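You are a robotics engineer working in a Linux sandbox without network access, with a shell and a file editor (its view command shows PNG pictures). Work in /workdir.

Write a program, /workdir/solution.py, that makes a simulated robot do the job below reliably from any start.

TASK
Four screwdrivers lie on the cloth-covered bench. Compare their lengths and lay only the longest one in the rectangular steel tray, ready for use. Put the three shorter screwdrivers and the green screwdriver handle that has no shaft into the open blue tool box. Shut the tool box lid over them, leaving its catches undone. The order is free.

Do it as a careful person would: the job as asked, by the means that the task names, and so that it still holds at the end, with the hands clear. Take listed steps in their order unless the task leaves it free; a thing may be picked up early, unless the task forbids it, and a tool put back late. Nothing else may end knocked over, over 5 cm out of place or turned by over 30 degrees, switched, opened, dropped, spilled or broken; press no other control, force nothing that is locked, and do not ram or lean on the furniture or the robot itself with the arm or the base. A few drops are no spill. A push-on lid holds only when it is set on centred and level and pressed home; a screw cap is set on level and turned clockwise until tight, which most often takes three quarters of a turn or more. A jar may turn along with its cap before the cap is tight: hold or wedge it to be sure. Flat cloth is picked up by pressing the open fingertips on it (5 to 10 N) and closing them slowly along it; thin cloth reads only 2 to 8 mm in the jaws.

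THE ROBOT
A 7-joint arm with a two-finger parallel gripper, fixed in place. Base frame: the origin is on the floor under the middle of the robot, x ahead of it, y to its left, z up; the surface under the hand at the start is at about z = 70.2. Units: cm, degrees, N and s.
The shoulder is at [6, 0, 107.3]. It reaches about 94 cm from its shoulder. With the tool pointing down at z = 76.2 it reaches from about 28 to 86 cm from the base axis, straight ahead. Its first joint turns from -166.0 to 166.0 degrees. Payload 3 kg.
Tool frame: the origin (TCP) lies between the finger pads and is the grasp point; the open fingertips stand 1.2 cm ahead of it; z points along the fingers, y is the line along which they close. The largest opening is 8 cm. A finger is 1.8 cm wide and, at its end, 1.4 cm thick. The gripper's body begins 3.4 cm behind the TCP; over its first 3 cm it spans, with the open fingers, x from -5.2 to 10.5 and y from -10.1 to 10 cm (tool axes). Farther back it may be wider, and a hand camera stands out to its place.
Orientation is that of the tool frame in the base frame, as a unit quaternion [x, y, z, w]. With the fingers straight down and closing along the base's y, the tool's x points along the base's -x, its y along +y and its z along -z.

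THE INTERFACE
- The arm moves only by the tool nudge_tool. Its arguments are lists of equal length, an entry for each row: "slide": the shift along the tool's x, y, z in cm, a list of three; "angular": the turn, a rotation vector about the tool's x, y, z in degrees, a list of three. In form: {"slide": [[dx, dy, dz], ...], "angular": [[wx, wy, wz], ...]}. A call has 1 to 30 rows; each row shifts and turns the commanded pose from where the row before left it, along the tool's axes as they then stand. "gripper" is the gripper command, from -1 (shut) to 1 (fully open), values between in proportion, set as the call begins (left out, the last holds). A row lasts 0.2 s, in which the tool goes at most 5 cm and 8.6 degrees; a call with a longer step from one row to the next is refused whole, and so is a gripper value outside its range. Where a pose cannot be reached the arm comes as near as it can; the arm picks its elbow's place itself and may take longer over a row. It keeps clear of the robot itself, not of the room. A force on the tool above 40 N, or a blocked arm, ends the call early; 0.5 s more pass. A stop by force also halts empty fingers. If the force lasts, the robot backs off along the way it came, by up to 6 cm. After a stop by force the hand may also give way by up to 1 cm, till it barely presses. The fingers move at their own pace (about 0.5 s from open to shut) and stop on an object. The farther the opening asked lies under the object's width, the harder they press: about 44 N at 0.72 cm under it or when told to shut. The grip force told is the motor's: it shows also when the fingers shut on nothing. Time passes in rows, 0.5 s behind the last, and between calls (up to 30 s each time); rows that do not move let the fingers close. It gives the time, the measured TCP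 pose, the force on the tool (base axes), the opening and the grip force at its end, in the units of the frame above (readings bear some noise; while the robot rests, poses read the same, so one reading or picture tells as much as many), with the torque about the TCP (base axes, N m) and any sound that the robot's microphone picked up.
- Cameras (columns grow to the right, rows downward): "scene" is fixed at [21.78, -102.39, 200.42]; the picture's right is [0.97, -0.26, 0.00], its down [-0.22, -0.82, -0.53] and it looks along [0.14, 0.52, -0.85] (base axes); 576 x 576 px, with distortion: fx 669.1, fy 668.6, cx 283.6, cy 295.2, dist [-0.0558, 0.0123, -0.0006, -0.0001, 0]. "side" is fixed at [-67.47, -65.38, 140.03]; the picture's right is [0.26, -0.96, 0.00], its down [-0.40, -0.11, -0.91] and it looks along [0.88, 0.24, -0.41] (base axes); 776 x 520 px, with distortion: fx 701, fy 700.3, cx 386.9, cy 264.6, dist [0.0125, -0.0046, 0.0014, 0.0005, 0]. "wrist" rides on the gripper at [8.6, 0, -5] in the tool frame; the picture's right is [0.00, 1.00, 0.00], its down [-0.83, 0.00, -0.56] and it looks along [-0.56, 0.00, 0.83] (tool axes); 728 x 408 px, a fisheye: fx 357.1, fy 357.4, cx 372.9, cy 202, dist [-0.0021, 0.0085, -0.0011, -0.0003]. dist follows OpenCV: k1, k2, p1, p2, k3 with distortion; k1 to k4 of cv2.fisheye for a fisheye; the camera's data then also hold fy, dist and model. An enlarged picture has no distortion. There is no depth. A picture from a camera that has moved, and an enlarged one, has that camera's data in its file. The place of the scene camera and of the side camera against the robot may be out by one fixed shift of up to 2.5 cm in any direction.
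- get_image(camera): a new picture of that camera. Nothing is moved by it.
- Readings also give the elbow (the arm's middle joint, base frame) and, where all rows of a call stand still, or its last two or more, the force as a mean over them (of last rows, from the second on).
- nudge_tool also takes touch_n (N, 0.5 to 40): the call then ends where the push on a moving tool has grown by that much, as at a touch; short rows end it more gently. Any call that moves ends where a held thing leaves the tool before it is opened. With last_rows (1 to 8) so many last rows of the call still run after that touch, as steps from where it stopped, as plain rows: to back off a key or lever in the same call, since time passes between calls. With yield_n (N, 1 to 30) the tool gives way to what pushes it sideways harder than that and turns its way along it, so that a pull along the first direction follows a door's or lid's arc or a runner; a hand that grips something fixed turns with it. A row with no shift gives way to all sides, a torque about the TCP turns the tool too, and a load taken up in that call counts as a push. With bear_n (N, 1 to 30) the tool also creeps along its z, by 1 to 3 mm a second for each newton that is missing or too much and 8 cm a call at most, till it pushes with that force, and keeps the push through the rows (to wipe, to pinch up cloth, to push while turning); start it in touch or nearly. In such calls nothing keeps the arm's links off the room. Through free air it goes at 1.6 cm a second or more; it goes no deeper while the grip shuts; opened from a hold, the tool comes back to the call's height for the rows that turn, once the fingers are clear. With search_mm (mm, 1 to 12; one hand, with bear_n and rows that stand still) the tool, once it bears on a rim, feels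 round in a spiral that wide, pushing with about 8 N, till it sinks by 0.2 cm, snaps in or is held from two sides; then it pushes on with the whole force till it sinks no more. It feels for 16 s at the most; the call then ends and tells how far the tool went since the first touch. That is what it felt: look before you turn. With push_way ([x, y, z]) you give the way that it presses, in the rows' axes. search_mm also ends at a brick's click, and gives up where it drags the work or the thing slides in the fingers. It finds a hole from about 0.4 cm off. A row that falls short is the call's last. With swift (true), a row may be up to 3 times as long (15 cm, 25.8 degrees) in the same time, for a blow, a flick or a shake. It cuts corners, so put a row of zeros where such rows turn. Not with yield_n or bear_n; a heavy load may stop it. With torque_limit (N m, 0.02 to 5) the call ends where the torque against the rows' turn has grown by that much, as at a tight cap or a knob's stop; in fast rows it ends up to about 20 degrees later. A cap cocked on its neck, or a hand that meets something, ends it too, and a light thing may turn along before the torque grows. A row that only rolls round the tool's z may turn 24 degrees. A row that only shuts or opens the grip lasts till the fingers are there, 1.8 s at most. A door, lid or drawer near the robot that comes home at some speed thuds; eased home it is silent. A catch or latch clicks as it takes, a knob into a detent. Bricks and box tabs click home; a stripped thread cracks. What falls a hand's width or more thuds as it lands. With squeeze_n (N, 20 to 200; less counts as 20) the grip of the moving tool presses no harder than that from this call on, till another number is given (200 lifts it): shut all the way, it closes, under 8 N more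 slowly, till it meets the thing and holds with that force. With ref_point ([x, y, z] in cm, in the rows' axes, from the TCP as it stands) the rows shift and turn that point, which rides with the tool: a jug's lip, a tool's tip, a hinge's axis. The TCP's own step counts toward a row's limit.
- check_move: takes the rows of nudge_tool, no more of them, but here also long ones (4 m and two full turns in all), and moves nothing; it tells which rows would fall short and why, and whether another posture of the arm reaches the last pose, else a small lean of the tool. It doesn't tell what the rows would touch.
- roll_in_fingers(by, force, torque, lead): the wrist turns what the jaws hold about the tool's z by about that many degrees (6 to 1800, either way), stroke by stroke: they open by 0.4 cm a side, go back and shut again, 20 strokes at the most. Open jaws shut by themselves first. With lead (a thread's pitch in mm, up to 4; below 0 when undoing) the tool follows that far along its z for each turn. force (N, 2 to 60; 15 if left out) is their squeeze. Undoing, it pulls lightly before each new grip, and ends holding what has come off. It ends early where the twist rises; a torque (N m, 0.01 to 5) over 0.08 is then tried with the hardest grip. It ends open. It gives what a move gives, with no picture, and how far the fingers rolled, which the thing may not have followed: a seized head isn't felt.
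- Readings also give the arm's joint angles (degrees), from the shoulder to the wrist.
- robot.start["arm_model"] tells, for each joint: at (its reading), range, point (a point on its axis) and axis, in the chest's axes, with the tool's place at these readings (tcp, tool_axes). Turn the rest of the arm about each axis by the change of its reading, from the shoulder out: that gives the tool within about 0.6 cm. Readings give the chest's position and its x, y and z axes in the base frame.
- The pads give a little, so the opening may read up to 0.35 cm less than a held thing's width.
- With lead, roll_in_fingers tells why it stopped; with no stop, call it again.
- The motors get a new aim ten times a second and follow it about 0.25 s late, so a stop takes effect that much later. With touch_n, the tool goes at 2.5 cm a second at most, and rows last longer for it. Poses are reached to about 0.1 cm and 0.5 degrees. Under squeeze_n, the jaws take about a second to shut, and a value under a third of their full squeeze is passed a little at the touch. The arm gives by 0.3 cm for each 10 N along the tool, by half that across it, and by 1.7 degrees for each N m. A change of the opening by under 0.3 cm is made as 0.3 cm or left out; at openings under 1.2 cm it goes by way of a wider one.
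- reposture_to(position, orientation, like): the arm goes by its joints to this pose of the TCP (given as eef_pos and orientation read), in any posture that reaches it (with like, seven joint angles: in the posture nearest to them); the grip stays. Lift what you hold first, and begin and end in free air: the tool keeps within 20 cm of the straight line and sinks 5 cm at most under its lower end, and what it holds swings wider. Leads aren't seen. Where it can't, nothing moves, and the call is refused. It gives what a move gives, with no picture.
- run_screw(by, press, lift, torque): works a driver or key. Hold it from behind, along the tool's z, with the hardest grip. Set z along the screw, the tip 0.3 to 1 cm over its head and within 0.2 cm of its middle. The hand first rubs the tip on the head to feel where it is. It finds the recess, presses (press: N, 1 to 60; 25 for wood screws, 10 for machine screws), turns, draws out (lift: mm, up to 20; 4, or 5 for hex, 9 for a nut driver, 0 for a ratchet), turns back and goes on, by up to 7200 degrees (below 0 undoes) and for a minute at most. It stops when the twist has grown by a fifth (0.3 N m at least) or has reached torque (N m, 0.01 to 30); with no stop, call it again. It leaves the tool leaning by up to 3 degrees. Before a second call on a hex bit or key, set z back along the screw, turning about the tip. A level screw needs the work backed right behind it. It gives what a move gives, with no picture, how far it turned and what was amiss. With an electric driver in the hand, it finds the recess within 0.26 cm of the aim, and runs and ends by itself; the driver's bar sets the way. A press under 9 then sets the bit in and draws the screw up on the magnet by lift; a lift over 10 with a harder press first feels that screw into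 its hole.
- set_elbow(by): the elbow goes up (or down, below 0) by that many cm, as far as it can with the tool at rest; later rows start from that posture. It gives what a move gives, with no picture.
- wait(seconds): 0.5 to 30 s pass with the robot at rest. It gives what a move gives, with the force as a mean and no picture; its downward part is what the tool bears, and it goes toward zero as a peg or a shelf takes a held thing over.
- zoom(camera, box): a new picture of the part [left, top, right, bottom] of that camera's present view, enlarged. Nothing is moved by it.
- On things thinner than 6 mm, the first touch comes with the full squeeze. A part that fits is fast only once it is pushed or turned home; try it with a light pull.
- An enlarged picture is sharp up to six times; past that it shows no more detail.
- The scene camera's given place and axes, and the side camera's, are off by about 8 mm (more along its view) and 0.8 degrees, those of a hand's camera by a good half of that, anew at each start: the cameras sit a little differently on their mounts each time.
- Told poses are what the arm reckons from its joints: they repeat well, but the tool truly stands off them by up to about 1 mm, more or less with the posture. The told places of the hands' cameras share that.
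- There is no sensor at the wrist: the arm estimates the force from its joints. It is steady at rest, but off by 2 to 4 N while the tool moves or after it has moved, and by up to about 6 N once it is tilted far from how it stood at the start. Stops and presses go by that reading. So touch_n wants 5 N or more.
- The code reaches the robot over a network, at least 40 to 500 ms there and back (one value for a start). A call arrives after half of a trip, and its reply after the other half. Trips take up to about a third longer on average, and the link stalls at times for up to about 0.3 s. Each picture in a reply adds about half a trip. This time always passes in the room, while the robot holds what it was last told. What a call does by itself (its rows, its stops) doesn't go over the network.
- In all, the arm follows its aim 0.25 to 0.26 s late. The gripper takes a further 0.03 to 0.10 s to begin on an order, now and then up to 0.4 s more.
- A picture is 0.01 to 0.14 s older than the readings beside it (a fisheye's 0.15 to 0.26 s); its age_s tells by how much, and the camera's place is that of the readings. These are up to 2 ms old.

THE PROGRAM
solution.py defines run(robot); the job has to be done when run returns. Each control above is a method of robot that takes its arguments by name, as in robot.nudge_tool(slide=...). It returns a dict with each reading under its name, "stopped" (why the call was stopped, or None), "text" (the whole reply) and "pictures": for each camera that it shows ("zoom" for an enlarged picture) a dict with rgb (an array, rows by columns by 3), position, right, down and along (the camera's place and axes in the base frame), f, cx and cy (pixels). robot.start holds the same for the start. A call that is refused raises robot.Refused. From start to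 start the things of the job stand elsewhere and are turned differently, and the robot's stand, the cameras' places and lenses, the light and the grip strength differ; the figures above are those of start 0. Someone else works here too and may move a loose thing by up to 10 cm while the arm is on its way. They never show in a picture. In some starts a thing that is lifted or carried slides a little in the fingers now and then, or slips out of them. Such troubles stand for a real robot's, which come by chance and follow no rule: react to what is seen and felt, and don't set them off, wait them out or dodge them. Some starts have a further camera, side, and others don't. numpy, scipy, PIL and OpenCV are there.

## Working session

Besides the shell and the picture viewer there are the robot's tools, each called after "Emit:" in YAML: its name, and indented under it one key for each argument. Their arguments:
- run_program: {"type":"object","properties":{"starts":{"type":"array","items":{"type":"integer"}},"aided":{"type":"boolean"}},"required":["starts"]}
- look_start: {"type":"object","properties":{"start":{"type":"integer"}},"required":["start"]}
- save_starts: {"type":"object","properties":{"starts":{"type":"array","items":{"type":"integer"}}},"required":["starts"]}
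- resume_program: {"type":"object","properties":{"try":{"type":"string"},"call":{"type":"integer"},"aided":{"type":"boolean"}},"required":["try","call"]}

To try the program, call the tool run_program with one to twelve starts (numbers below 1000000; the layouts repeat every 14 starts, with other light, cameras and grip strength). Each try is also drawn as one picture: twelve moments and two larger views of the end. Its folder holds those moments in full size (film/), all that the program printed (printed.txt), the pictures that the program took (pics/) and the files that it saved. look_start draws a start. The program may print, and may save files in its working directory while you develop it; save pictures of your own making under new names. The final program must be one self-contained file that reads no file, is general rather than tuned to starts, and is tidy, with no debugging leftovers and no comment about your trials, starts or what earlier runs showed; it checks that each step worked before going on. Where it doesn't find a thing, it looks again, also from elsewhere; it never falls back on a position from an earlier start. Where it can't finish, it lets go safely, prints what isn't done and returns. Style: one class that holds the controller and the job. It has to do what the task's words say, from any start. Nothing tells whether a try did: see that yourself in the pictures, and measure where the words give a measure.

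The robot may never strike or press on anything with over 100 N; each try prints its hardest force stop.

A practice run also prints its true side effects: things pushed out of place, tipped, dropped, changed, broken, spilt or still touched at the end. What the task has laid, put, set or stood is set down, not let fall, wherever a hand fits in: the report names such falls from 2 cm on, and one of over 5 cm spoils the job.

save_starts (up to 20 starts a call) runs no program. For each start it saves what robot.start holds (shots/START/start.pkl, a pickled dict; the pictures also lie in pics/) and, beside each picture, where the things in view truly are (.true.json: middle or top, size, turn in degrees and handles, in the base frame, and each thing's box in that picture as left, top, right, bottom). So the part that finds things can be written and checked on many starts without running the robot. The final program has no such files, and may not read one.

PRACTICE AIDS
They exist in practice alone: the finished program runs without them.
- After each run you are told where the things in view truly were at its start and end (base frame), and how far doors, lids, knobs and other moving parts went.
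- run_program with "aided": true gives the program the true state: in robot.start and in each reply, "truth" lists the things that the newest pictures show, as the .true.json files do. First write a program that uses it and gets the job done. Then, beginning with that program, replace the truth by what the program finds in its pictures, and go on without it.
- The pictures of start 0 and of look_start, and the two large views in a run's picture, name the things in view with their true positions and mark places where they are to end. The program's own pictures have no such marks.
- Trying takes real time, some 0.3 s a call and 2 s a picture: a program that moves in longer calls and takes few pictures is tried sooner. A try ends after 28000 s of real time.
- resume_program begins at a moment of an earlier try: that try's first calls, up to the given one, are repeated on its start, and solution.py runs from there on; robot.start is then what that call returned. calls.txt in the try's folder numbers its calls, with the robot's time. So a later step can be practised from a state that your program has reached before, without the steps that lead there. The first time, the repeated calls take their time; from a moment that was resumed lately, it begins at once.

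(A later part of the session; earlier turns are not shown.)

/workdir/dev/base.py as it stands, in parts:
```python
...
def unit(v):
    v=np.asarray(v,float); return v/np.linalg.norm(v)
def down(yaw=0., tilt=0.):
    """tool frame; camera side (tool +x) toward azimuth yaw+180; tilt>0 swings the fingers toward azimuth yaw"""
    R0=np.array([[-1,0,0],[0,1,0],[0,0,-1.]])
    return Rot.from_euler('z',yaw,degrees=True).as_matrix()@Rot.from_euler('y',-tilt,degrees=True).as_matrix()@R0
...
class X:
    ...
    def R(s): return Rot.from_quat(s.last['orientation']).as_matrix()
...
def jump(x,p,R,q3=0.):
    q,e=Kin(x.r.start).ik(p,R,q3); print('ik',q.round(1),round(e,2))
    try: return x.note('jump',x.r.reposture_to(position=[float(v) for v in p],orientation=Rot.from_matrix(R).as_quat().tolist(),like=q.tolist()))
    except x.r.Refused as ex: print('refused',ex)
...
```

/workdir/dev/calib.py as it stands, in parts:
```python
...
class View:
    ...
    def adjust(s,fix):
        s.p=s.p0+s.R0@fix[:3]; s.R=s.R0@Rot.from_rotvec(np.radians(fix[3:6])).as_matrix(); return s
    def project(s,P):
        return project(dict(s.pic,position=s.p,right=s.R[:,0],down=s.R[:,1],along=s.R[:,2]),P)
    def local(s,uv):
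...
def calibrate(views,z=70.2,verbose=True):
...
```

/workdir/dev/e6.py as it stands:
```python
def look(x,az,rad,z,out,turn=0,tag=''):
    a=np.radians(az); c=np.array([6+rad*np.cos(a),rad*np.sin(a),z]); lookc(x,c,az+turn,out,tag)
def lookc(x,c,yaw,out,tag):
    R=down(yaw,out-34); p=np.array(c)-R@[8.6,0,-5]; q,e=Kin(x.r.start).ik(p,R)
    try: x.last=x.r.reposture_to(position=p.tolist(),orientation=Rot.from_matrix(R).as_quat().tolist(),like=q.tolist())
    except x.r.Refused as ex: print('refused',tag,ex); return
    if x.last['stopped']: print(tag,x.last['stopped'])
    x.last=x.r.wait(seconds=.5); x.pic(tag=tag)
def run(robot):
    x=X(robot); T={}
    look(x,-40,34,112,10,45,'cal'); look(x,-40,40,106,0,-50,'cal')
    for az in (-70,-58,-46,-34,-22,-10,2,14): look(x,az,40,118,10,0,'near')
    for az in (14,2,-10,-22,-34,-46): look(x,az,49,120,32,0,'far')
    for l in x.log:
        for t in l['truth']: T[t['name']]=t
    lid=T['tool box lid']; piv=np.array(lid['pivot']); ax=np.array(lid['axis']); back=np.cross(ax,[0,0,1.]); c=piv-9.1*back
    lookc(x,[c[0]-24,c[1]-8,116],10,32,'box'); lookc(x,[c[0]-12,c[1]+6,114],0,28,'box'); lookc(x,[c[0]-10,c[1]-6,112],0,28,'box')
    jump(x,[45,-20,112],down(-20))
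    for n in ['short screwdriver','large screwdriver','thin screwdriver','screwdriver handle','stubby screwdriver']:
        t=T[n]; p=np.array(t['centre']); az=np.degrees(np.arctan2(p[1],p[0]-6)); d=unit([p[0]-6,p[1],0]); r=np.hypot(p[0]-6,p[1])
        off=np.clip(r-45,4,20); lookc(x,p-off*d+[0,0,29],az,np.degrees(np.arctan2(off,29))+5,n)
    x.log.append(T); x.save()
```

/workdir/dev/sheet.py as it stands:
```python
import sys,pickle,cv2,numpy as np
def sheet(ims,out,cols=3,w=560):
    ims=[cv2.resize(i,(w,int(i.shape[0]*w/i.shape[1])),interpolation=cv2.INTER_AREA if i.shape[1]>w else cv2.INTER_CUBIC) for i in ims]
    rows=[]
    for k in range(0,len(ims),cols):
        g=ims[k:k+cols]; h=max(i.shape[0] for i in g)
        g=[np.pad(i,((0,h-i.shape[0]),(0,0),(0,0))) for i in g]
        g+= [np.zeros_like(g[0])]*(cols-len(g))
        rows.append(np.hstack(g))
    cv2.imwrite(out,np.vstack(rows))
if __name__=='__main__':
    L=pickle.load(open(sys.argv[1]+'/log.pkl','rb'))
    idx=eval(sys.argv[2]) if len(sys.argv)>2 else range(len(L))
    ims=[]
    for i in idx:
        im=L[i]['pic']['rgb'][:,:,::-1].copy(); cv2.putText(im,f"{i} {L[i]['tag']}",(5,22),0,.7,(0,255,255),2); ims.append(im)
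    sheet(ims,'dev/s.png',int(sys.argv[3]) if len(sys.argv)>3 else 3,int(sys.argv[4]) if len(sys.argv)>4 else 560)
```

Emit:
run_program:
  starts: [28,37]
  aided: true

```text
start 28: the program ran to its end; ended at 99 s after 71 calls; force stops 0; side effects: none; picture: runs/007_start28/film.png
truly, at the start (base frame, cm): large screwdriver middle [29.1, -29.8, 71.5], turned -89.0 degrees; tool tray top [61.0, -30.1, 70.6], turned -88.0 degrees; thin screwdriver middle [43.9, -55.8, 70.9], turned 155.0 degrees; toolbox top [84.0, 1.4, 70.6], turned -90.0 degrees; short screwdriver middle [39.6, -18.2, 71.1], turned 43.0 degrees; stubby screwdriver middle [39.9, -70.4, 71.8], turned 115.0 degrees; screwdriver handle middle [29.9, -61.0, 71.3], turned -30.0 degrees; tool box lid middle [97.7, 1.4, 88.8], turned to 92.6 degrees (shut 0.0, open 105.0)
truly, at the end (base frame, cm): large screwdriver middle [29.1, -29.8, 71.5], turned -89.0 degrees; tool tray top [61.0, -30.1, 70.6], turned -88.0 degrees; thin screwdriver middle [43.9, -55.8, 70.9], turned 155.0 degrees; toolbox top [84.0, 1.4, 70.6], turned -90.0 degrees; short screwdriver middle [39.6, -18.2, 71.1], turned 43.0 degrees; stubby screwdriver middle [39.9, -70.4, 71.8], turned 115.0 degrees; screwdriver handle middle [29.9, -61.0, 71.3], turned -30.0 degrees; tool box lid middle [97.7, 1.4, 88.8], turned to 92.6 degrees (shut 0.0, open 105.0)
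truly, parts that move: tool box lid turns from 0 (shut) to 105 (open) degrees: 92.6 at the start, 92.6 to 92.6 on the way, 92.6 at the end; spray bottle trigger turns from 0 (shut) to 20 (open) degrees: -0 at the start, -0 to -0 on the way, -0 at the end; tool box right catch turns from 0 (shut) to 80 (open) degrees: 80 at the start, 80 to 80 on the way, 80 at the end; tool box left catch turns from 0 (shut) to 80 (open) degrees: 80 at the start, 80 to 80 on the way, 80 at the end; kitchen scale tare button slides from 0 (shut) to 2 (open) mm: -0 at the start, -0 to -0 on the way, -0 at the end
refused box it found no way there; nothing moved
ik [-27.1 -21.    0.  133.5   0.   67.5  -7.1] 0.0
jump {'t': 78.4, 'eef_pos': [44.98, -20.02, 112.03], 'orientation': [0.173, 0.985, 0.001, 0.001], 'force': [0.3, -0.5, -0.1], 'gripper_width': 8.01, 'joint angles': [-26.6, -21.0, -0.6, 133.5, -0.1, 67.5, -7.2], 'stopped': None} []

start 37: the program ran to its end; ended at 73 s after 73 calls; force stops 0; side effects: none; picture: runs/007_start37/film.png
truly, at the start (base frame, cm): large screwdriver middle [21.8, -28.1, 71.5], turned -95.0 degrees; tool tray top [54.0, -27.2, 70.6], turned 0.0 degrees; thin screwdriver middle [31.6, -33.4, 70.9], turned 80.0 degrees; short screwdriver middle [39.7, -11.7, 71.1], turned 161.0 degrees; stubby screwdriver middle [46.7, -43.1, 71.8], turned -109.0 degrees; screwdriver handle middle [30.7, -58.4, 71.3], turned -13.0 degrees; tool box lid middle [64.6, 8.3, 87.6], turned to 105.0 degrees (shut 0.0, open 105.0); spray bottle trigger middle [51.8, 21.9, 92.7], turned to -0.0 degrees (shut 0.0, open 20.0); kitchen scale tare button middle [60.1, 40.0, 89.9], slid to -0.0 (shut 0.0, open 0.2); spray bottle middle [55.0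, 20.0, 83.7], turned -30.0 degrees; kitchen scale middle [68.7, 45.5, 88.9], turned -90.0 degrees
truly, at the end (base frame, cm): large screwdriver middle [21.8, -28.1, 71.5], turned -95.0 degrees; tool tray top [54.0, -27.2, 70.6], turned 0.0 degrees; thin screwdriver middle [31.6, -33.4, 70.9], turned 80.0 degrees; short screwdriver middle [39.7, -11.7, 71.1], turned 161.0 degrees; stubby screwdriver middle [46.7, -43.1, 71.8], turned -109.0 degrees; screwdriver handle middle [30.7, -58.4, 71.3], turned -13.0 degrees; tool box lid middle [64.6, 8.3, 87.6], turned to 105.0 degrees (shut 0.0, open 105.0); steel tray middle [54.0, -27.2, 71.6], turned 0.0 degrees; cable lock middle [81.4, -47.6, 95.1], turned -98.0 degrees; striped rag middle [77.1, -63.1, 95.3], its own corners [[73.7, -44.8, 94.2], [69.9, -75.8, 94.3], [87.6, -74.7, 94.3], [88.4, -55.6, 94.2]], 63% lying open; steel tumbler middle [59.0, -4.0, 75.2], turned -90.0 degrees
truly, parts that move: tool box lid turns from 0 (shut) to 105 (open) degrees: 105 at the start, 105 to 105 on the way, 105 at the end; spray bottle trigger turns from 0 (shut) to 20 (open) degrees: -0 at the start, -0 to -0 on the way, -0 at the end; kitchen scale tare button slides from 0 (shut) to 2 (open) mm: -0 at the start, -0 to -0 on the way, -0 at the end; bulb switch rocker turns from -7 (shut) to 7 (open) degrees: 7 at the start, 7 to 7 on the way, 7 at the end; tool box left catch turns from 0 (shut) to 80 (open) degrees: 80 at the start, 80 to 80 on the way, 80 at the end; tool box right catch turns from 0 (shut) to 80 (open) degrees: 80 at the start, 80 to 80 on the way, 80 at the end
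ik [-27.1 -21.    0.  133.5   0.   67.5  -7.2] 0.0
jump {'t': 56.3, 'eef_pos': [44.95, -19.99, 112.01], 'orientation': [0.174, 0.985, 0.001, 0.001], 'force': [0.9, 1.3, 0.7], 'gripper_width': 7.99, 'joint angles': [-26.3, -21.1, -0.8, 133.6, -0.2, 67.4, -6.9], 'stopped': None} []
```

```bash
cd /workdir; cat > dev/stereo.py <<'E'
from calib import *
from sheet import sheet
from scipy import ndimage as ndi
def usable(v):
    H,W=v.rgb.shape[:2]; r,c=np.mgrid[:H,:W]
    d=v.local(np.stack([c,r],-1))
    # fingers: below the line of the finger tips, left and right of the gap
    el=d[...,1]/np.maximum(d[...,2],1e-3); az=np.abs(d[...,0])/np.maximum(d[...,2],1e-3)
    return ~((el>.26)&(az>.33)&(az<.62+1.15*(el-.26)))&(d[...,2]>.47)
def cloud(a,b,mask,f=260):
    B=np.linalg.norm(b.p-a.p); ex=(b.p-a.p)/B; ez=a.R[:,2]+b.R[:,2]; ez=unit(ez-ex*(ez@ex)); R=np.array([ex,np.cross(ez,ex),ez]).T
    nd=int(np.ceil(f*B/17/16))*16; W,H=2*int(1.15*f),2*int(.7*f)
    r,c=np.mgrid[:H,-nd:W]; D=np.stack([(c-W/2)/f,(r-H/2)/f,np.ones(c.shape)],-1)@R.T
    ims=[];oks=[]
    for v in (a,b):
        uv=v.project(v.p+D).astype(np.float32)
        ims.append(cv2.remap(cv2.GaussianBlur(v.rgb,(0,0),.8),uv[...,0],uv[...,1],cv2.INTER_LINEAR)); oks.append(cv2.remap(mask.astype(np.uint8),uv[...,0],uv[...,1],cv2.INTER_NEAREST)>0)
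    both=oks[0]&oks[1]; ims=[np.clip(255*np.sqrt(i/255.*(80/i[both].mean())),0,255).astype(np.uint8) for i in ims]
    sg=cv2.StereoSGBM_create(0,nd,5,P1=600,P2=4000,disp12MaxDiff=1,preFilterCap=31,uniquenessRatio=12,speckleWindowSize=120,speckleRange=1,mode=cv2.STEREO_SGBM_MODE_HH)
    d=sg.compute(*ims)/16.
    c2=np.clip(c+nd-d.round().astype(int),0,W+nd-1)
    ok=(d>4)&oks[0]&oks[1][r,c2]
    P=a.p+D*(f*B/np.maximum(d,1))[...,None]
    return P,ok,ims[0]
LO=np.array([10,-95,66.]); SH=(100,135,42)
def occupancy(V,pairs,show=False):
    mask=usable(V[0]); votes=np.zeros(SH,int); ims=[]
    for i,j in pairs:
        P,ok,im=cloud(V[i],V[j],mask)
        if show:
            z=cv2.applyColorMap(np.clip((P[...,2]-66)*7,0,255).astype(np.uint8),cv2.COLORMAP_TURBO); z[~ok]=0; ims.append((z*.7+im[...,::-1]*.3).astype(np.uint8))
        I=np.floor(P[ok]-LO).astype(int); I=I[((I>=0)&(I<SH)).all(1)]
        h=np.zeros(SH,np.float32); np.add.at(h,tuple(I.T),1)
        votes+=ndi.uniform_filter(h,3)*27>=12
    return votes,ims
if __name__=='__main__':
    for run in sys.argv[1:]:
        L=pickle.load(open(run+'/log.pkl','rb'))[:-1]; V=[View(l['pic']) for l in L]
        fix=calibrate([V[i] for i in (0,1,3,5,7,14)]); [v.adjust(fix) for v in V]
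        t=time.time(); votes,ims=occupancy(V,[(i,i+1) for i in range(2,9)]+[(i+1,i) for i in range(10,15)],True); print(time.time()-t)
        Hs=[]
        for k in (1,2,3):
            Hm=((votes>=k)*np.arange(SH[2])).max(2)+LO[2]
            Hs.append(cv2.resize(cv2.applyColorMap(np.clip((Hm-66)*7,0,255).astype(np.uint8),cv2.COLORMAP_TURBO),None,fx=4,fy=4,interpolation=0))
        sheet([ims[i] for i in (1,3,5,7,9,11)]+Hs,'dev/s.png',3,560)
E
python3 dev/stereo.py runs/007_start28
```

```text
422 before 0.158 after 0.043 [ 0.08  0.09 -0.07 -0.33  0.21 -0.3  -0.26]
545 before 0.041 after 0.039 [ 0.1   0.11 -0.07 -0.3   0.19 -0.29 -0.25]
4.631425619125366
```

View /workdir/dev/s.png

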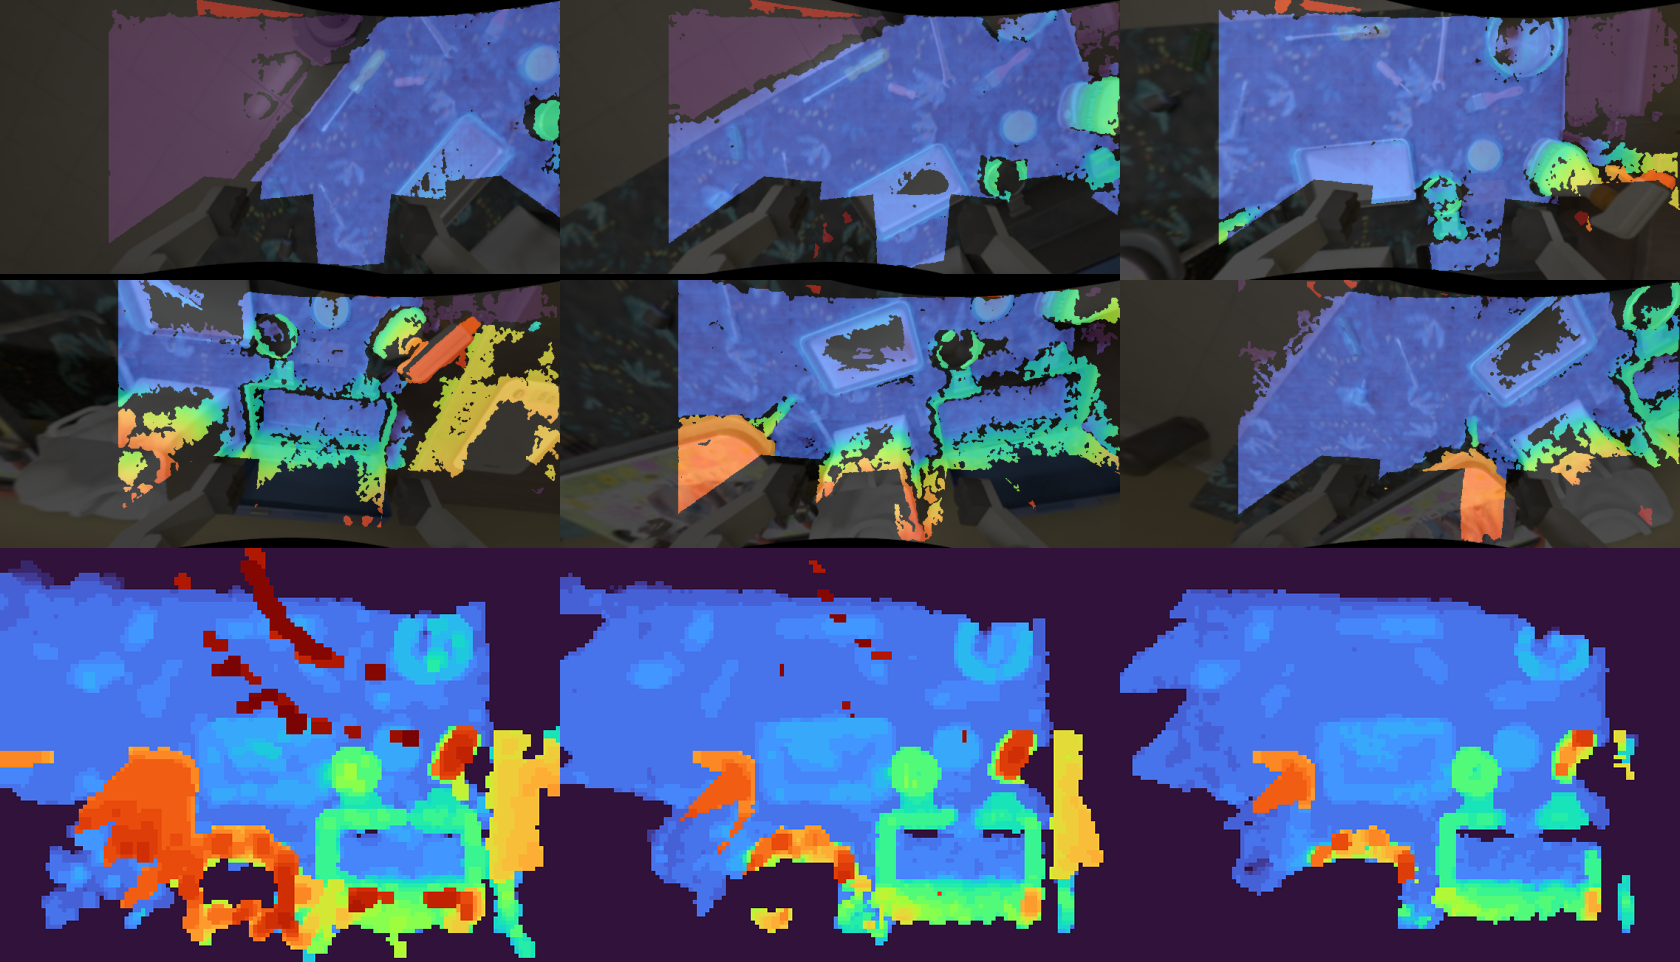

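```bash
cd /workdir
python3 - <<'E'
s=open('/workdir/dev/e6.py').read()
s=s.replace("x=X(robot); T={}","x=X(robot); T={}; x.last=robot.nudge_tool(slide=[[0,0,0]],angular=[[0,0,0]],gripper=-1)")
s=s.replace("for az in (-70,-58,-46,-34,-22,-10,2,14): look(x,az,40,118,10,0,'near')","for az in range(-72,27,14): look(x,az,40,118,10,0,'near')")
s=s.replace("for az in (14,2,-10,-22,-34,-46): look(x,az,49,120,32,0,'far')","for az in range(26,-73,-14): look(x,az,47,122,36,0,'far')")
s=s.replace("lookc(x,[c[0]-24,c[1]-8,116],10,32,'box'); lookc(x,[c[0]-12,c[1]+6,114],0,28,'box'); lookc(x,[c[0]-10,c[1]-6,112],0,28,'box')","lookc(x,[c[0]-24,c[1]-8,116],10,38,'box'); lookc(x,[c[0]-18,c[1]+8,114],-10,34,'box'); lookc(x,[c[0]-14,c[1]-6,112],0,34,'box')")
s=s.replace("    jump(x,[45,-20,112],down(-20))\n","    x.last=robot.nudge_tool(slide=[[0,0,-3]],angular=[[0,0,0]],gripper=1); look(x,-20,40,112,20,0,'mid')\n")
open('/workdir/dev/e6.py','w').write(s)
E
cat dev/base.py dev/e6.py > solution.py
```

```text
(no output)
```

Emit:
run_program:
  starts: [43,44,45,47,48,49,50,51,52,54]
  aided: true

```text
start 43: the program ran to its end; ended at 90 s after 83 calls; force stops 0; side effects: none; picture: runs/008_start43/film.png
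truly, at the start (base frame, cm): large screwdriver middle [30.2, -40.2, 71.5], turned -129.0 degrees; tool tray top [62.2, -39.6, 70.6], turned 167.0 degrees; thin screwdriver middle [43.9, -42.2, 70.9], turned -81.0 degrees; toolbox top [84.0, -4.0, 70.6], turned -90.0 degrees; short screwdriver middle [51.9, -20.3, 71.1], turned -42.0 degrees; stubby screwdriver middle [35.8, -72.5, 71.8], turned -87.0 degrees; screwdriver handle middle [29.0, -58.7, 71.3], turned 1.0 degrees; tool box lid middle [97.7, -4.0, 88.8], turned to 92.6 degrees (shut 0.0, open 105.0)
truly, at the end (base frame, cm): large screwdriver middle [30.2, -40.2, 71.5], turned -129.0 degrees; tool tray top [62.2, -39.6, 70.6], turned 167.0 degrees; thin screwdriver middle [43.9, -42.2, 70.9], turned -81.0 degrees; toolbox top [84.0, -4.0, 70.6], turned -90.0 degrees; short screwdriver middle [51.9, -20.3, 71.1], turned -42.0 degrees; stubby screwdriver middle [35.8, -72.5, 71.8], turned -87.0 degrees; screwdriver handle middle [29.0, -58.7, 71.3], turned 1.0 degrees; tool box lid middle [97.7, -4.0, 88.8], turned to 92.6 degrees (shut 0.0, open 105.0)
truly, parts that move: tool box lid turns from 0 (shut) to 105 (open) degrees: 92.6 at the start, 92.6 to 92.6 on the way, 92.6 at the end; spray bottle trigger turns from 0 (shut) to 20 (open) degrees: -0 at the start, -0 to -0 on the way, -0 at the end; tool box right catch turns from 0 (shut) to 80 (open) degrees: 80 at the start, 80 to 80 on the way, 80 at the end; tool box left catch turns from 0 (shut) to 80 (open) degrees: 80 at the start, 80 to 80 on the way, 80 at the end; kitchen scale tare button slides from 0 (shut) to 2 (open) mm: -0 at the start, -0 to -0 on the way, -0 at the end; bulb switch rocker turns from -7 (shut) to 7 (open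) degrees: 7 at the start, 7 to 7 on the way, 7 at the end

start 44: the program ran to its end; ended at 110 s after 83 calls; force stops 0; side effects: none; picture: runs/008_start44/film.png
truly, at the start (base frame, cm): large screwdriver middle [29.0, -28.3, 71.5], turned 32.0 degrees; tool tray top [56.1, -30.6, 70.6], turned -84.0 degrees; thin screwdriver middle [34.9, -44.1, 70.9], turned -141.0 degrees; toolbox top [76.6, 8.6, 70.6], turned -82.0 degrees; short screwdriver middle [29.3, -17.4, 71.1], turned -8.0 degrees; stubby screwdriver middle [24.6, -71.1, 71.8], turned -151.0 degrees; screwdriver handle middle [48.3, -52.7, 71.3], turned -24.0 degrees; tool box lid middle [92.0, 10.7, 87.6], turned to 104.8 degrees (shut 0.0, open 105.0); spray bottle trigger middle [49.4, 18.8, 92.7], turned to -0.0 degrees (shut 0.0, open 20.0); spray bottle middle [52.6, 17.0, 83.7], turned -30.0 degrees
truly, at the end (base frame, cm): large screwdriver middle [29.0, -28.3, 71.5], turned 32.0 degrees; tool tray top [56.1, -30.6, 70.6], turned -84.0 degrees; thin screwdriver middle [34.9, -44.1, 70.9], turned -141.0 degrees; short screwdriver middle [29.3, -17.4, 71.1], turned -8.0 degrees; stubby screwdriver middle [24.6, -71.1, 71.8], turned -151.0 degrees; screwdriver handle middle [48.3, -52.7, 71.3], turned -24.0 degrees; tool box lid middle [92.0, 10.7, 87.6], turned to 105.0 degrees (shut 0.0, open 105.0)
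truly, parts that move: tool box lid turns from 0 (shut) to 105 (open) degrees: 104.8 at the start, 104.8 to 105 on the way, 105 at the end; spray bottle trigger turns from 0 (shut) to 20 (open) degrees: -0 at the start, -0 to -0 on the way, -0 at the end; tool box right catch turns from 0 (shut) to 80 (open) degrees: 80 at the start, 80 to 80 on the way, 80 at the end; tool box left catch turns from 0 (shut) to 80 (open) degrees: 80 at the start, 80 to 80 on the way, 80 at the end; kitchen scale tare button slides from 0 (shut) to 2 (open) mm: -0 at the start, -0 to -0 on the way, -0 at the end

start 45: the program ran to its end; ended at 84 s after 83 calls; force stops 0; side effects: none; picture: runs/008_start45/film.png
truly, at the start (base frame, cm): large screwdriver middle [32.8, -27.0, 71.5], turned 0.0 degrees; tool tray top [63.4, -35.7, 70.6], turned 178.0 degrees; thin screwdriver middle [38.3, -47.8, 70.9], turned 82.0 degrees; toolbox top [84.0, 1.1, 70.6], turned -90.0 degrees; short screwdriver middle [52.2, -20.2, 71.1], turned 30.0 degrees; stubby screwdriver middle [56.5, -65.5, 71.8], turned -75.0 degrees; screwdriver handle middle [34.7, -59.8, 71.3], turned -8.0 degrees; tool box lid middle [97.7, 1.1, 88.8], turned to 92.6 degrees (shut 0.0, open 105.0); spray bottle trigger middle [56.8, 15.9, 92.7], turned to -0.0 degrees (shut 0.0, open 20.0)
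truly, at the end (base frame, cm): large screwdriver middle [32.8, -27.0, 71.5], turned 0.0 degrees; tool tray top [63.4, -35.7, 70.6], turned 178.0 degrees; thin screwdriver middle [38.3, -47.8, 70.9], turned 82.0 degrees; toolbox top [84.0, 1.1, 70.6], turned -90.0 degrees; short screwdriver middle [52.2, -20.2, 71.1], turned 30.0 degrees; stubby screwdriver middle [56.5, -65.5, 71.8], turned -75.0 degrees; screwdriver handle middle [34.7, -59.8, 71.3], turned -8.0 degrees; tool box lid middle [97.7, 1.1, 88.8], turned to 92.6 degrees (shut 0.0, open 105.0); striped rag middle [82.1, -63.1, 95.3], its own corners [[78.7, -44.8, 94.2], [74.9, -75.8, 94.3], [92.6, -74.7, 94.3], [93.4, -55.6, 94.2]], 63% lying open; steel tray middle [63.4, -35.7, 71.6], turned 178.0 degrees; cable lock middle [86.4, -47.6, 95.1], turned -98.0 degrees; studded bracket middle [81.6, -84.0, 95.6], turned -87.0 degrees; lock cable middle [93.2, -55.9, 94.9]; studded bracket middle [86.8, -81.0, 95.6], turned -71.0 degrees
truly, parts that move: tool box lid turns from 0 (shut) to 105 (open) degrees: 92.6 at the start, 92.6 to 92.6 on the way, 92.6 at the end; spray bottle trigger turns from 0 (shut) to 20 (open) degrees: -0 at the start, -0 to -0 on the way, -0 at the end; tool box right catch turns from 0 (shut) to 80 (open) degrees: 80 at the start, 80 to 80 on the way, 80 at the end; tool box left catch turns from 0 (shut) to 80 (open) degrees: 80 at the start, 80 to 80 on the way, 80 at the end; kitchen scale tare button slides from 0 (shut) to 2 (open) mm: -0 at the start, -0 to -0 on the way, -0 at the end

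start 47: the program ran to its end; ended at 84 s after 83 calls; force stops 0; side effects: none; picture: runs/008_start47/film.png
truly, at the start (base frame, cm): large screwdriver middle [31.1, -28.4, 71.5], turned -109.0 degrees; tool tray top [58.7, -33.3, 70.6], turned 76.0 degrees; thin screwdriver middle [44.2, -39.3, 70.9], turned -88.0 degrees; toolbox top [81.8, 5.8, 70.6], turned -83.0 degrees; short screwdriver middle [49.8, -9.0, 71.1], turned 149.0 degrees; stubby screwdriver middle [35.6, -48.3, 71.8], turned 17.0 degrees; screwdriver handle middle [46.9, -59.1, 71.3], turned 154.0 degrees; tool box lid middle [97.2, 7.6, 87.6], turned to 105.0 degrees (shut 0.0, open 105.0)
truly, at the end (base frame, cm): large screwdriver middle [31.1, -28.4, 71.5], turned -109.0 degrees; tool tray top [58.7, -33.3, 70.6], turned 76.0 degrees; thin screwdriver middle [44.2, -39.3, 70.9], turned -88.0 degrees; toolbox top [81.8, 5.8, 70.6], turned -83.0 degrees; short screwdriver middle [49.8, -9.0, 71.1], turned 149.0 degrees; stubby screwdriver middle [35.6, -48.3, 71.8], turned 17.0 degrees; screwdriver handle middle [46.9, -59.1, 71.3], turned 154.0 degrees; tool box lid middle [97.2, 7.6, 87.6], turned to 105.0 degrees (shut 0.0, open 105.0); steel tray middle [58.7, -33.3, 71.6], turned 76.0 degrees
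truly, parts that move: tool box lid turns from 0 (shut) to 105 (open) degrees: 105 at the start, 105 to 105 on the way, 105 at the end; spray bottle trigger turns from 0 (shut) to 20 (open) degrees: -0 at the start, -0 to -0 on the way, -0 at the end; tool box right catch turns from 0 (shut) to 80 (open) degrees: 80 at the start, 80 to 80 on the way, 80 at the end; tool box left catch turns from 0 (shut) to 80 (open) degrees: 80 at the start, 80 to 80 on the way, 80 at the end; kitchen scale tare button slides from 0 (shut) to 2 (open) mm: -0 at the start, -0 to -0 on the way, -0 at the end; bulb switch rocker turns from -7 (shut) to 7 (open) degrees: 7 at the start, 7 to 7 on the way, 7 at the end

start 48: the program ran to its end; ended at 94 s after 83 calls; force stops 0; side effects: none; picture: runs/008_start48/film.png
truly, at the start (base frame, cm): large screwdriver middle [28.8, -21.7, 71.5], turned -110.0 degrees; tool tray top [62.8, -28.9, 70.6], turned 179.0 degrees; thin screwdriver middle [37.2, -34.4, 70.9], turned 91.0 degrees; toolbox top [84.0, 5.3, 70.6], turned -90.0 degrees; short screwdriver middle [45.5, -11.3, 71.1], turned -165.0 degrees; stubby screwdriver middle [59.5, -52.3, 71.8], turned -69.0 degrees; screwdriver handle middle [45.2, -64.4, 71.3], turned 81.0 degrees; tool box lid middle [97.7, 5.3, 88.8], turned to 92.6 degrees (shut 0.0, open 105.0)
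truly, at the end (base frame, cm): large screwdriver middle [28.8, -21.7, 71.5], turned -110.0 degrees; tool tray top [62.8, -28.9, 70.6], turned 179.0 degrees; thin screwdriver middle [37.2, -34.4, 70.9], turned 91.0 degrees; short screwdriver middle [45.5, -11.3, 71.1], turned -165.0 degrees; stubby screwdriver middle [59.5, -52.3, 71.8], turned -69.0 degrees; screwdriver handle middle [45.2, -64.4, 71.3], turned 81.0 degrees; tool box lid middle [97.7, 5.3, 88.8], turned to 92.6 degrees (shut 0.0, open 105.0); steel tray middle [62.8, -28.9, 71.6], turned 179.0 degrees; striped rag middle [82.1, -58.2, 95.3], its own corners [[78.7, -39.8, 94.2], [74.8, -70.9, 94.3], [92.6, -69.7, 94.3], [93.4, -50.6, 94.2]], 63% lying open; cable lock middle [86.4, -42.6, 95.1], turned -98.0 degrees; lock cable middle [93.2, -51.0, 94.9]
truly, parts that move: tool box lid turns from 0 (shut) to 105 (open) degrees: 92.6 at the start, 92.6 to 92.6 on the way, 92.6 at the end; spray bottle trigger turns from 0 (shut) to 20 (open) degrees: -0 at the start, -0 to -0 on the way, -0 at the end; tool box right catch turns from 0 (shut) to 80 (open) degrees: 80 at the start, 80 to 80 on the way, 80 at the end; tool box left catch turns from 0 (shut) to 80 (open) degrees: 80 at the start, 80 to 80 on the way, 80 at the end; kitchen scale tare button slides from 0 (shut) to 2 (open) mm: -0 at the start, -0 to -0 on the way, -0 at the end

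start 49: the program ran to its end; ended at 105 s after 83 calls; force stops 0; side effects: none; picture: runs/008_start49/film.png
truly, at the start (base frame, cm): large screwdriver middle [30.7, -10.9, 71.5], turned -122.0 degrees; tool tray top [57.2, -16.9, 70.6], turned -92.0 degrees; thin screwdriver middle [45.5, -13.3, 70.9], turned 82.0 degrees; toolbox top [81.1, 19.0, 70.6], turned -90.0 degrees; short screwdriver middle [50.2, 5.4, 71.1], turned -180.0 degrees; stubby screwdriver middle [49.1, -42.3, 71.8], turned -30.0 degrees; screwdriver handle middle [38.9, -57.5, 71.3], turned 110.0 degrees; tool box lid middle [96.6, 19.0, 87.6], turned to 105.0 degrees (shut 0.0, open 105.0); steel tray middle [57.2, -16.9, 71.6], turned -92.0 degrees
truly, at the end (base frame, cm): large screwdriver middle [30.7, -10.9, 71.5], turned -122.0 degrees; tool tray top [57.2, -16.9, 70.6], turned -92.0 degrees; thin screwdriver middle [45.5, -13.3, 70.9], turned 82.0 degrees; toolbox top [81.1, 19.0, 70.6], turned -90.0 degrees; short screwdriver middle [50.2, 5.4, 71.1], turned -180.0 degrees; stubby screwdriver middle [49.1, -42.3, 71.8], turned -30.0 degrees; screwdriver handle middle [38.9, -57.5, 71.3], turned 110.0 degrees; tool box lid middle [96.6, 19.0, 87.6], turned to 105.0 degrees (shut 0.0, open 105.0); steel tray middle [57.2, -16.9, 71.6], turned -92.0 degrees; striped rag middle [82.1, -48.1, 95.3], its own corners [[78.7, -29.8, 94.2], [74.9, -60.8, 94.3], [92.6, -59.7, 94.3], [93.4, -40.6, 94.2]], 63% lying open; cable lock middle [86.4, -32.6, 95.1], turned -98.0 degrees
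truly, parts that move: tool box lid turns from 0 (shut) to 105 (open) degrees: 105 at the start, 105 to 105 on the way, 105 at the end; tool box right catch turns from 0 (shut) to 80 (open) degrees: 80 at the start, 80 to 80 on the way, 80 at the end; spray bottle trigger turns from 0 (shut) to 20 (open) degrees: -0 at the start, -0 to -0 on the way, -0 at the end; tool box left catch turns from 0 (shut) to 80 (open) degrees: 80 at the start, 80 to 80 on the way, 80 at the end; bulb switch rocker turns from -7 (shut) to 7 (open) degrees: 7 at the start, 7 to 7 on the way, 7 at the end; kitchen scale tare button slides from 0 (shut) to 2 (open) mm: -0 at the start, -0 to -0 on the way, -0 at the end

start 50: the program ran to its end; ended at 80 s after 83 calls; force stops 0; side effects: none; picture: runs/008_start50/film.png
truly, at the start (base frame, cm): large screwdriver middle [31.9, -35.9, 71.5], turned -109.0 degrees; tool tray top [50.6, -34.1, 70.6], turned -106.0 degrees; thin screwdriver middle [32.4, -15.6, 70.9], turned 56.0 degrees; toolbox top [75.7, 4.0, 70.6], turned -90.0 degrees; short screwdriver middle [44.9, -8.9, 71.1], turned 150.0 degrees; stubby screwdriver middle [23.4, -56.1, 71.8], turned -102.0 degrees; screwdriver handle middle [44.5, -56.2, 71.3], turned -14.0 degrees; tool box lid middle [91.2, 4.0, 87.6], turned to 105.0 degrees (shut 0.0, open 105.0); spray bottle trigger middle [48.6, 18.9, 92.7], turned to -0.0 degrees (shut 0.0, open 20.0)
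truly, at the end (base frame, cm): large screwdriver middle [31.9, -35.9, 71.5], turned -109.0 degrees; tool tray top [50.6, -34.1, 70.6], turned -106.0 degrees; thin screwdriver middle [32.4, -15.6, 70.9], turned 56.0 degrees; toolbox top [75.7, 4.0, 70.6], turned -90.0 degrees; short screwdriver middle [44.9, -8.9, 71.1], turned 150.0 degrees; stubby screwdriver middle [23.4, -56.1, 71.8], turned -102.0 degrees; screwdriver handle middle [44.5, -56.2, 71.3], turned -14.0 degrees; tool box lid middle [91.2, 4.0, 87.6], turned to 105.0 degrees (shut 0.0, open 105.0); steel tray middle [50.6, -34.1, 71.6], turned -106.0 degrees
truly, parts that move: tool box lid turns from 0 (shut) to 105 (open) degrees: 105 at the start, 105 to 105 on the way, 105 at the end; spray bottle trigger turns from 0 (shut) to 20 (open) degrees: -0 at the start, -0 to -0 on the way, -0 at the end; tool box right catch turns from 0 (shut) to 80 (open) degrees: 80 at the start, 80 to 80 on the way, 80 at the end; tool box left catch turns from 0 (shut) to 80 (open) degrees: 80 at the start, 80 to 80 on the way, 80 at the end; kitchen scale tare button slides from 0 (shut) to 2 (open) mm: -0 at the start, -0 to -0 on the way, -0 at the end; bulb switch rocker turns from -7 (shut) to 7 (open) degrees: 7 at the start, 7 to 7 on the way, 7 at the end

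start 51: the program ran to its end; ended at 83 s after 83 calls; force stops 0; side effects: none; picture: runs/008_start51/film.png
truly, at the start (base frame, cm): large screwdriver middle [21.8, -28.1, 71.5], turned -95.0 degrees; tool tray top [54.0, -27.2, 70.6], turned 0.0 degrees; thin screwdriver middle [31.6, -33.4, 70.9], turned 80.0 degrees; short screwdriver middle [39.7, -11.7, 71.1], turned 161.0 degrees; stubby screwdriver middle [46.7, -43.1, 71.8], turned -109.0 degrees; screwdriver handle middle [30.7, -58.4, 71.3], turned -13.0 degrees; tool box lid middle [64.6, 8.3, 87.6], turned to 105.0 degrees (shut 0.0, open 105.0); spray bottle trigger middle [51.8, 21.9, 92.7], turned to -0.0 degrees (shut 0.0, open 20.0); spray bottle middle [55.0, 20.0, 83.7], turned -30.0 degrees; grease brush middle [40.0, 8.0, 70.8], turned -78.0 degrees; grease tin middle [53.0, 6.0, 71.6], turned -80.0 degrees; steel tumbler middle [59.0, -4.0, 75.2], turned -90.0 degrees; kitchen scale tare button middle [60.1, 40.0, 89.9], slid to -0.0 (shut 0.0, open 0.2)
truly, at the end (base frame, cm): large screwdriver middle [21.8, -28.1, 71.5], turned -95.0 degrees; tool tray top [54.0, -27.2, 70.6], turned 0.0 degrees; thin screwdriver middle [31.6, -33.4, 70.9], turned 80.0 degrees; short screwdriver middle [39.7, -11.7, 71.1], turned 161.0 degrees; stubby screwdriver middle [46.7, -43.1, 71.8], turned -109.0 degrees; screwdriver handle middle [30.7, -58.4, 71.3], turned -13.0 degrees; tool box lid middle [64.6, 8.3, 87.6], turned to 105.0 degrees (shut 0.0, open 105.0); steel tray middle [54.0, -27.2, 71.6], turned 0.0 degrees; cable lock middle [81.4, -47.6, 95.1], turned -98.0 degrees; striped rag middle [77.1, -63.1, 95.3], its own corners [[73.7, -44.8, 94.2],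 [69.9, -75.8, 94.3], [87.6, -74.7, 94.3], [88.4, -55.6, 94.2]], 63% lying open; steel tumbler middle [59.0, -4.0, 75.2], turned -90.0 degrees
truly, parts that move: tool box lid turns from 0 (shut) to 105 (open) degrees: 105 at the start, 105 to 105 on the way, 105 at the end; spray bottle trigger turns from 0 (shut) to 20 (open) degrees: -0 at the start, -0 to -0 on the way, -0 at the end; kitchen scale tare button slides from 0 (shut) to 2 (open) mm: -0 at the start, -0 to -0 on the way, -0 at the end; tool box left catch turns from 0 (shut) to 80 (open) degrees: 80 at the start, 80 to 80 on the way, 80 at the end; tool box right catch turns from 0 (shut) to 80 (open) degrees: 80 at the start, 80 to 80 on the way, 80 at the end

start 52: the program ran to its end; ended at 85 s after 83 calls; force stops 0; side effects: none; picture: runs/008_start52/film.png
truly, at the start (base frame, cm): large screwdriver middle [32.7, -34.3, 71.5], turned -90.0 degrees; tool tray top [62.9, -46.0, 70.6], turned -133.0 degrees; thin screwdriver middle [42.5, -46.3, 70.9], turned -61.0 degrees; short screwdriver middle [50.6, -26.4, 71.1], turned 5.0 degrees; stubby screwdriver middle [31.5, -77.2, 71.8], turned -20.0 degrees; screwdriver handle middle [45.9, -72.0, 71.3], turned -162.0 degrees; tool box lid middle [97.7, -7.8, 88.8], turned to 92.6 degrees (shut 0.0, open 105.0); spray bottle trigger middle [56.8, 7.0, 92.7], turned to -0.0 degrees (shut 0.0, open 20.0); kitchen scale tare button middle [65.1, 25.0, 89.9], slid to -0.0 (shut 0.0, open 0.2); spray bottle middle [60.0, 5.2, 83.7], turned -30.0 degrees; steel parts dish middle [33.5, 0.2, 72.3], turned -90.0 degrees
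truly, at the end (base frame, cm): large screwdriver middle [32.7, -34.3, 71.5], turned -90.0 degrees; tool tray top [62.9, -46.0, 70.6], turned -133.0 degrees; thin screwdriver middle [42.5, -46.3, 70.9], turned -61.0 degrees; short screwdriver middle [50.6, -26.4, 71.1], turned 5.0 degrees; stubby screwdriver middle [31.5, -77.2, 71.8], turned -20.0 degrees; screwdriver handle middle [45.9, -72.0, 71.3], turned -162.0 degrees; tool box lid middle [97.7, -7.8, 88.8], turned to 92.6 degrees (shut 0.0, open 105.0)
truly, parts that move: tool box lid turns from 0 (shut) to 105 (open) degrees: 92.6 at the start, 92.6 to 92.6 on the way, 92.6 at the end; spray bottle trigger turns from 0 (shut) to 20 (open) degrees: -0 at the start, -0 to -0 on the way, -0 at the end; kitchen scale tare button slides from 0 (shut) to 2 (open) mm: -0 at the start, -0 to -0 on the way, -0 at the end; tool box right catch turns from 0 (shut) to 80 (open) degrees: 80 at the start, 80 to 80 on the way, 80 at the end; tool box left catch turns from 0 (shut) to 80 (open) degrees: 80 at the start, 80 to 80 on the way, 80 at the end

start 54: the program ran to its end; ended at 101 s after 83 calls; force stops 0; side effects: none; picture: runs/008_start54/film.png
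truly, at the start (base frame, cm): large screwdriver middle [37.2, -30.5, 71.5], turned 84.0 degrees; tool tray top [59.4, -30.0, 70.6], turned -89.0 degrees; thin screwdriver middle [31.0, -49.3, 70.9], turned 140.0 degrees; toolbox top [84.0, -0.1, 70.6], turned -90.0 degrees; short screwdriver middle [43.3, -22.0, 71.1], turned 87.0 degrees; stubby screwdriver middle [37.6, -77.5, 71.8], turned 150.0 degrees; screwdriver handle middle [45.2, -47.4, 71.3], turned -63.0 degrees; tool box lid middle [97.7, -0.1, 88.8], turned to 92.6 degrees (shut 0.0, open 105.0); spray bottle trigger middle [56.8, 14.7, 92.7], turned to -0.0 degrees (shut 0.0, open 20.0); steel tumbler middle [64.0, -11.1, 75.2], turned -90.0 degrees; spray bottle middle [60.0, 12.9, 83.7], turned -30.0 degrees; grease brush middle [45.0, 0.9, 70.8], turned -78.0 degrees; grease tin middle [58.0, -1.1, 71.6], turned -80.0 degrees; spanner middle [34.0, -9.1, 70.6], turned -10.0 degrees; tool box right catch middle [72.5, -10.1, 76.7], turned to 80.0 degrees (shut 0.0, open 80.0)
truly, at the end (base frame, cm): large screwdriver middle [37.2, -30.5, 71.5], turned 84.0 degrees; tool tray top [59.4, -30.0, 70.6], turned -89.0 degrees; thin screwdriver middle [31.0, -49.3, 70.9], turned 140.0 degrees; short screwdriver middle [43.3, -22.0, 71.1], turned 87.0 degrees; stubby screwdriver middle [37.6, -77.5, 71.8], turned 150.0 degrees; screwdriver handle middle [45.2, -47.4, 71.3], turned -63.0 degrees; tool box lid middle [97.7, -0.1, 88.8], turned to 92.6 degrees (shut 0.0, open 105.0)
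truly, parts that move: tool box lid turns from 0 (shut) to 105 (open) degrees: 92.6 at the start, 92.6 to 92.6 on the way, 92.6 at the end; spray bottle trigger turns from 0 (shut) to 20 (open) degrees: -0 at the start, -0 to -0 on the way, -0 at the end; tool box right catch turns from 0 (shut) to 80 (open) degrees: 80 at the start, 80 to 80 on the way, 80 at the end; tool box left catch turns from 0 (shut) to 80 (open) degrees: 80 at the start, 80 to 80 on the way, 80 at the end; kitchen scale tare button slides from 0 (shut) to 2 (open) mm: -0 at the start, -0 to -0 on the way, -0 at the end; bulb switch rocker turns from -7 (shut) to 7 (open) degrees: 7 at the start, 7 to 7 on the way, 7 at the end
```

```bash
cd /workdir
cat > dev/mosaic.py <<'E'
from calib import *
from sheet import sheet
import glob
ims=[]
for run in sorted(glob.glob('runs/008_*')):
    L=pickle.load(open(run+'/log.pkl','rb')); T=L.pop(); V=[View(l['pic']) for l in L]
    fix=calibrate([V[i] for i in (0,1,3,5,7,14)],verbose=False); [v.adjust(fix) for v in V]; print(run,fix.round(2))
    row=[]
    for n,i in zip(['short screwdriver','large screwdriver','thin screwdriver','screwdriver handle','stubby screwdriver'],range(22,27)):
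        t=T[n]; c=np.array(t['centre']); a=np.radians(t['yaw']); e=np.array([np.cos(a),np.sin(a),0]); f=np.array([-e[1],e[0],0]); h=t['size'][0]/2+1.5
        A,B=np.meshgrid(np.arange(-h,h,.05),np.arange(-2.5,2.5,.05)); P=c+A[...,None]*e+B[...,None]*f
        uv=V[i].project(P).astype(np.float32); im=cv2.remap(V[i].rgb,uv[...,0],uv[...,1],cv2.INTER_CUBIC)
        for s in np.arange(-t['size'][0]/2,t['size'][0]/2+.01,1): im[:4,int((s+h)/.05)]=255
        im[50,:6]=255; im[:12,int((2*h-1.5)/.05)]=255
        row.append(im[...,::-1])
    ims.append(np.hstack(row))
cv2.imwrite('dev/s.png',np.vstack(ims))
E
python3 dev/mosaic.py
```

```text
runs/008_start43 [ 0.22 -0.27 -0.09  0.16 -0.23 -0.    0.04]
runs/008_start44 [ 0.29  0.48 -1.22 -0.4   0.27  0.39  0.12]
runs/008_start45 [ 0.58 -0.65 -0.56 -0.76 -0.11 -0.3   0.14]
runs/008_start47 [-0.08  0.2   0.02 -0.1  -0.4   0.03  0.12]
runs/008_start48 [ 0.06  0.03 -0.08 -0.29 -0.39 -0.03  0.18]
runs/008_start49 [ 0.01  0.22 -0.26 -0.51 -0.1  -0.07  0.13]
runs/008_start50 [-0.03  0.23 -0.29 -0.08 -0.29 -0.28  0.04]
runs/008_start51 [ 0.27 -0.05 -0.31 -0.18 -0.06  0.07  0.06]
runs/008_start52 [-0.04  0.21  0.02  0.05  0.12 -0.02  0.11]
runs/008_start54 [-0.01  0.66 -0.4  -0.09 -0.35 -0.07  0.02]
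```

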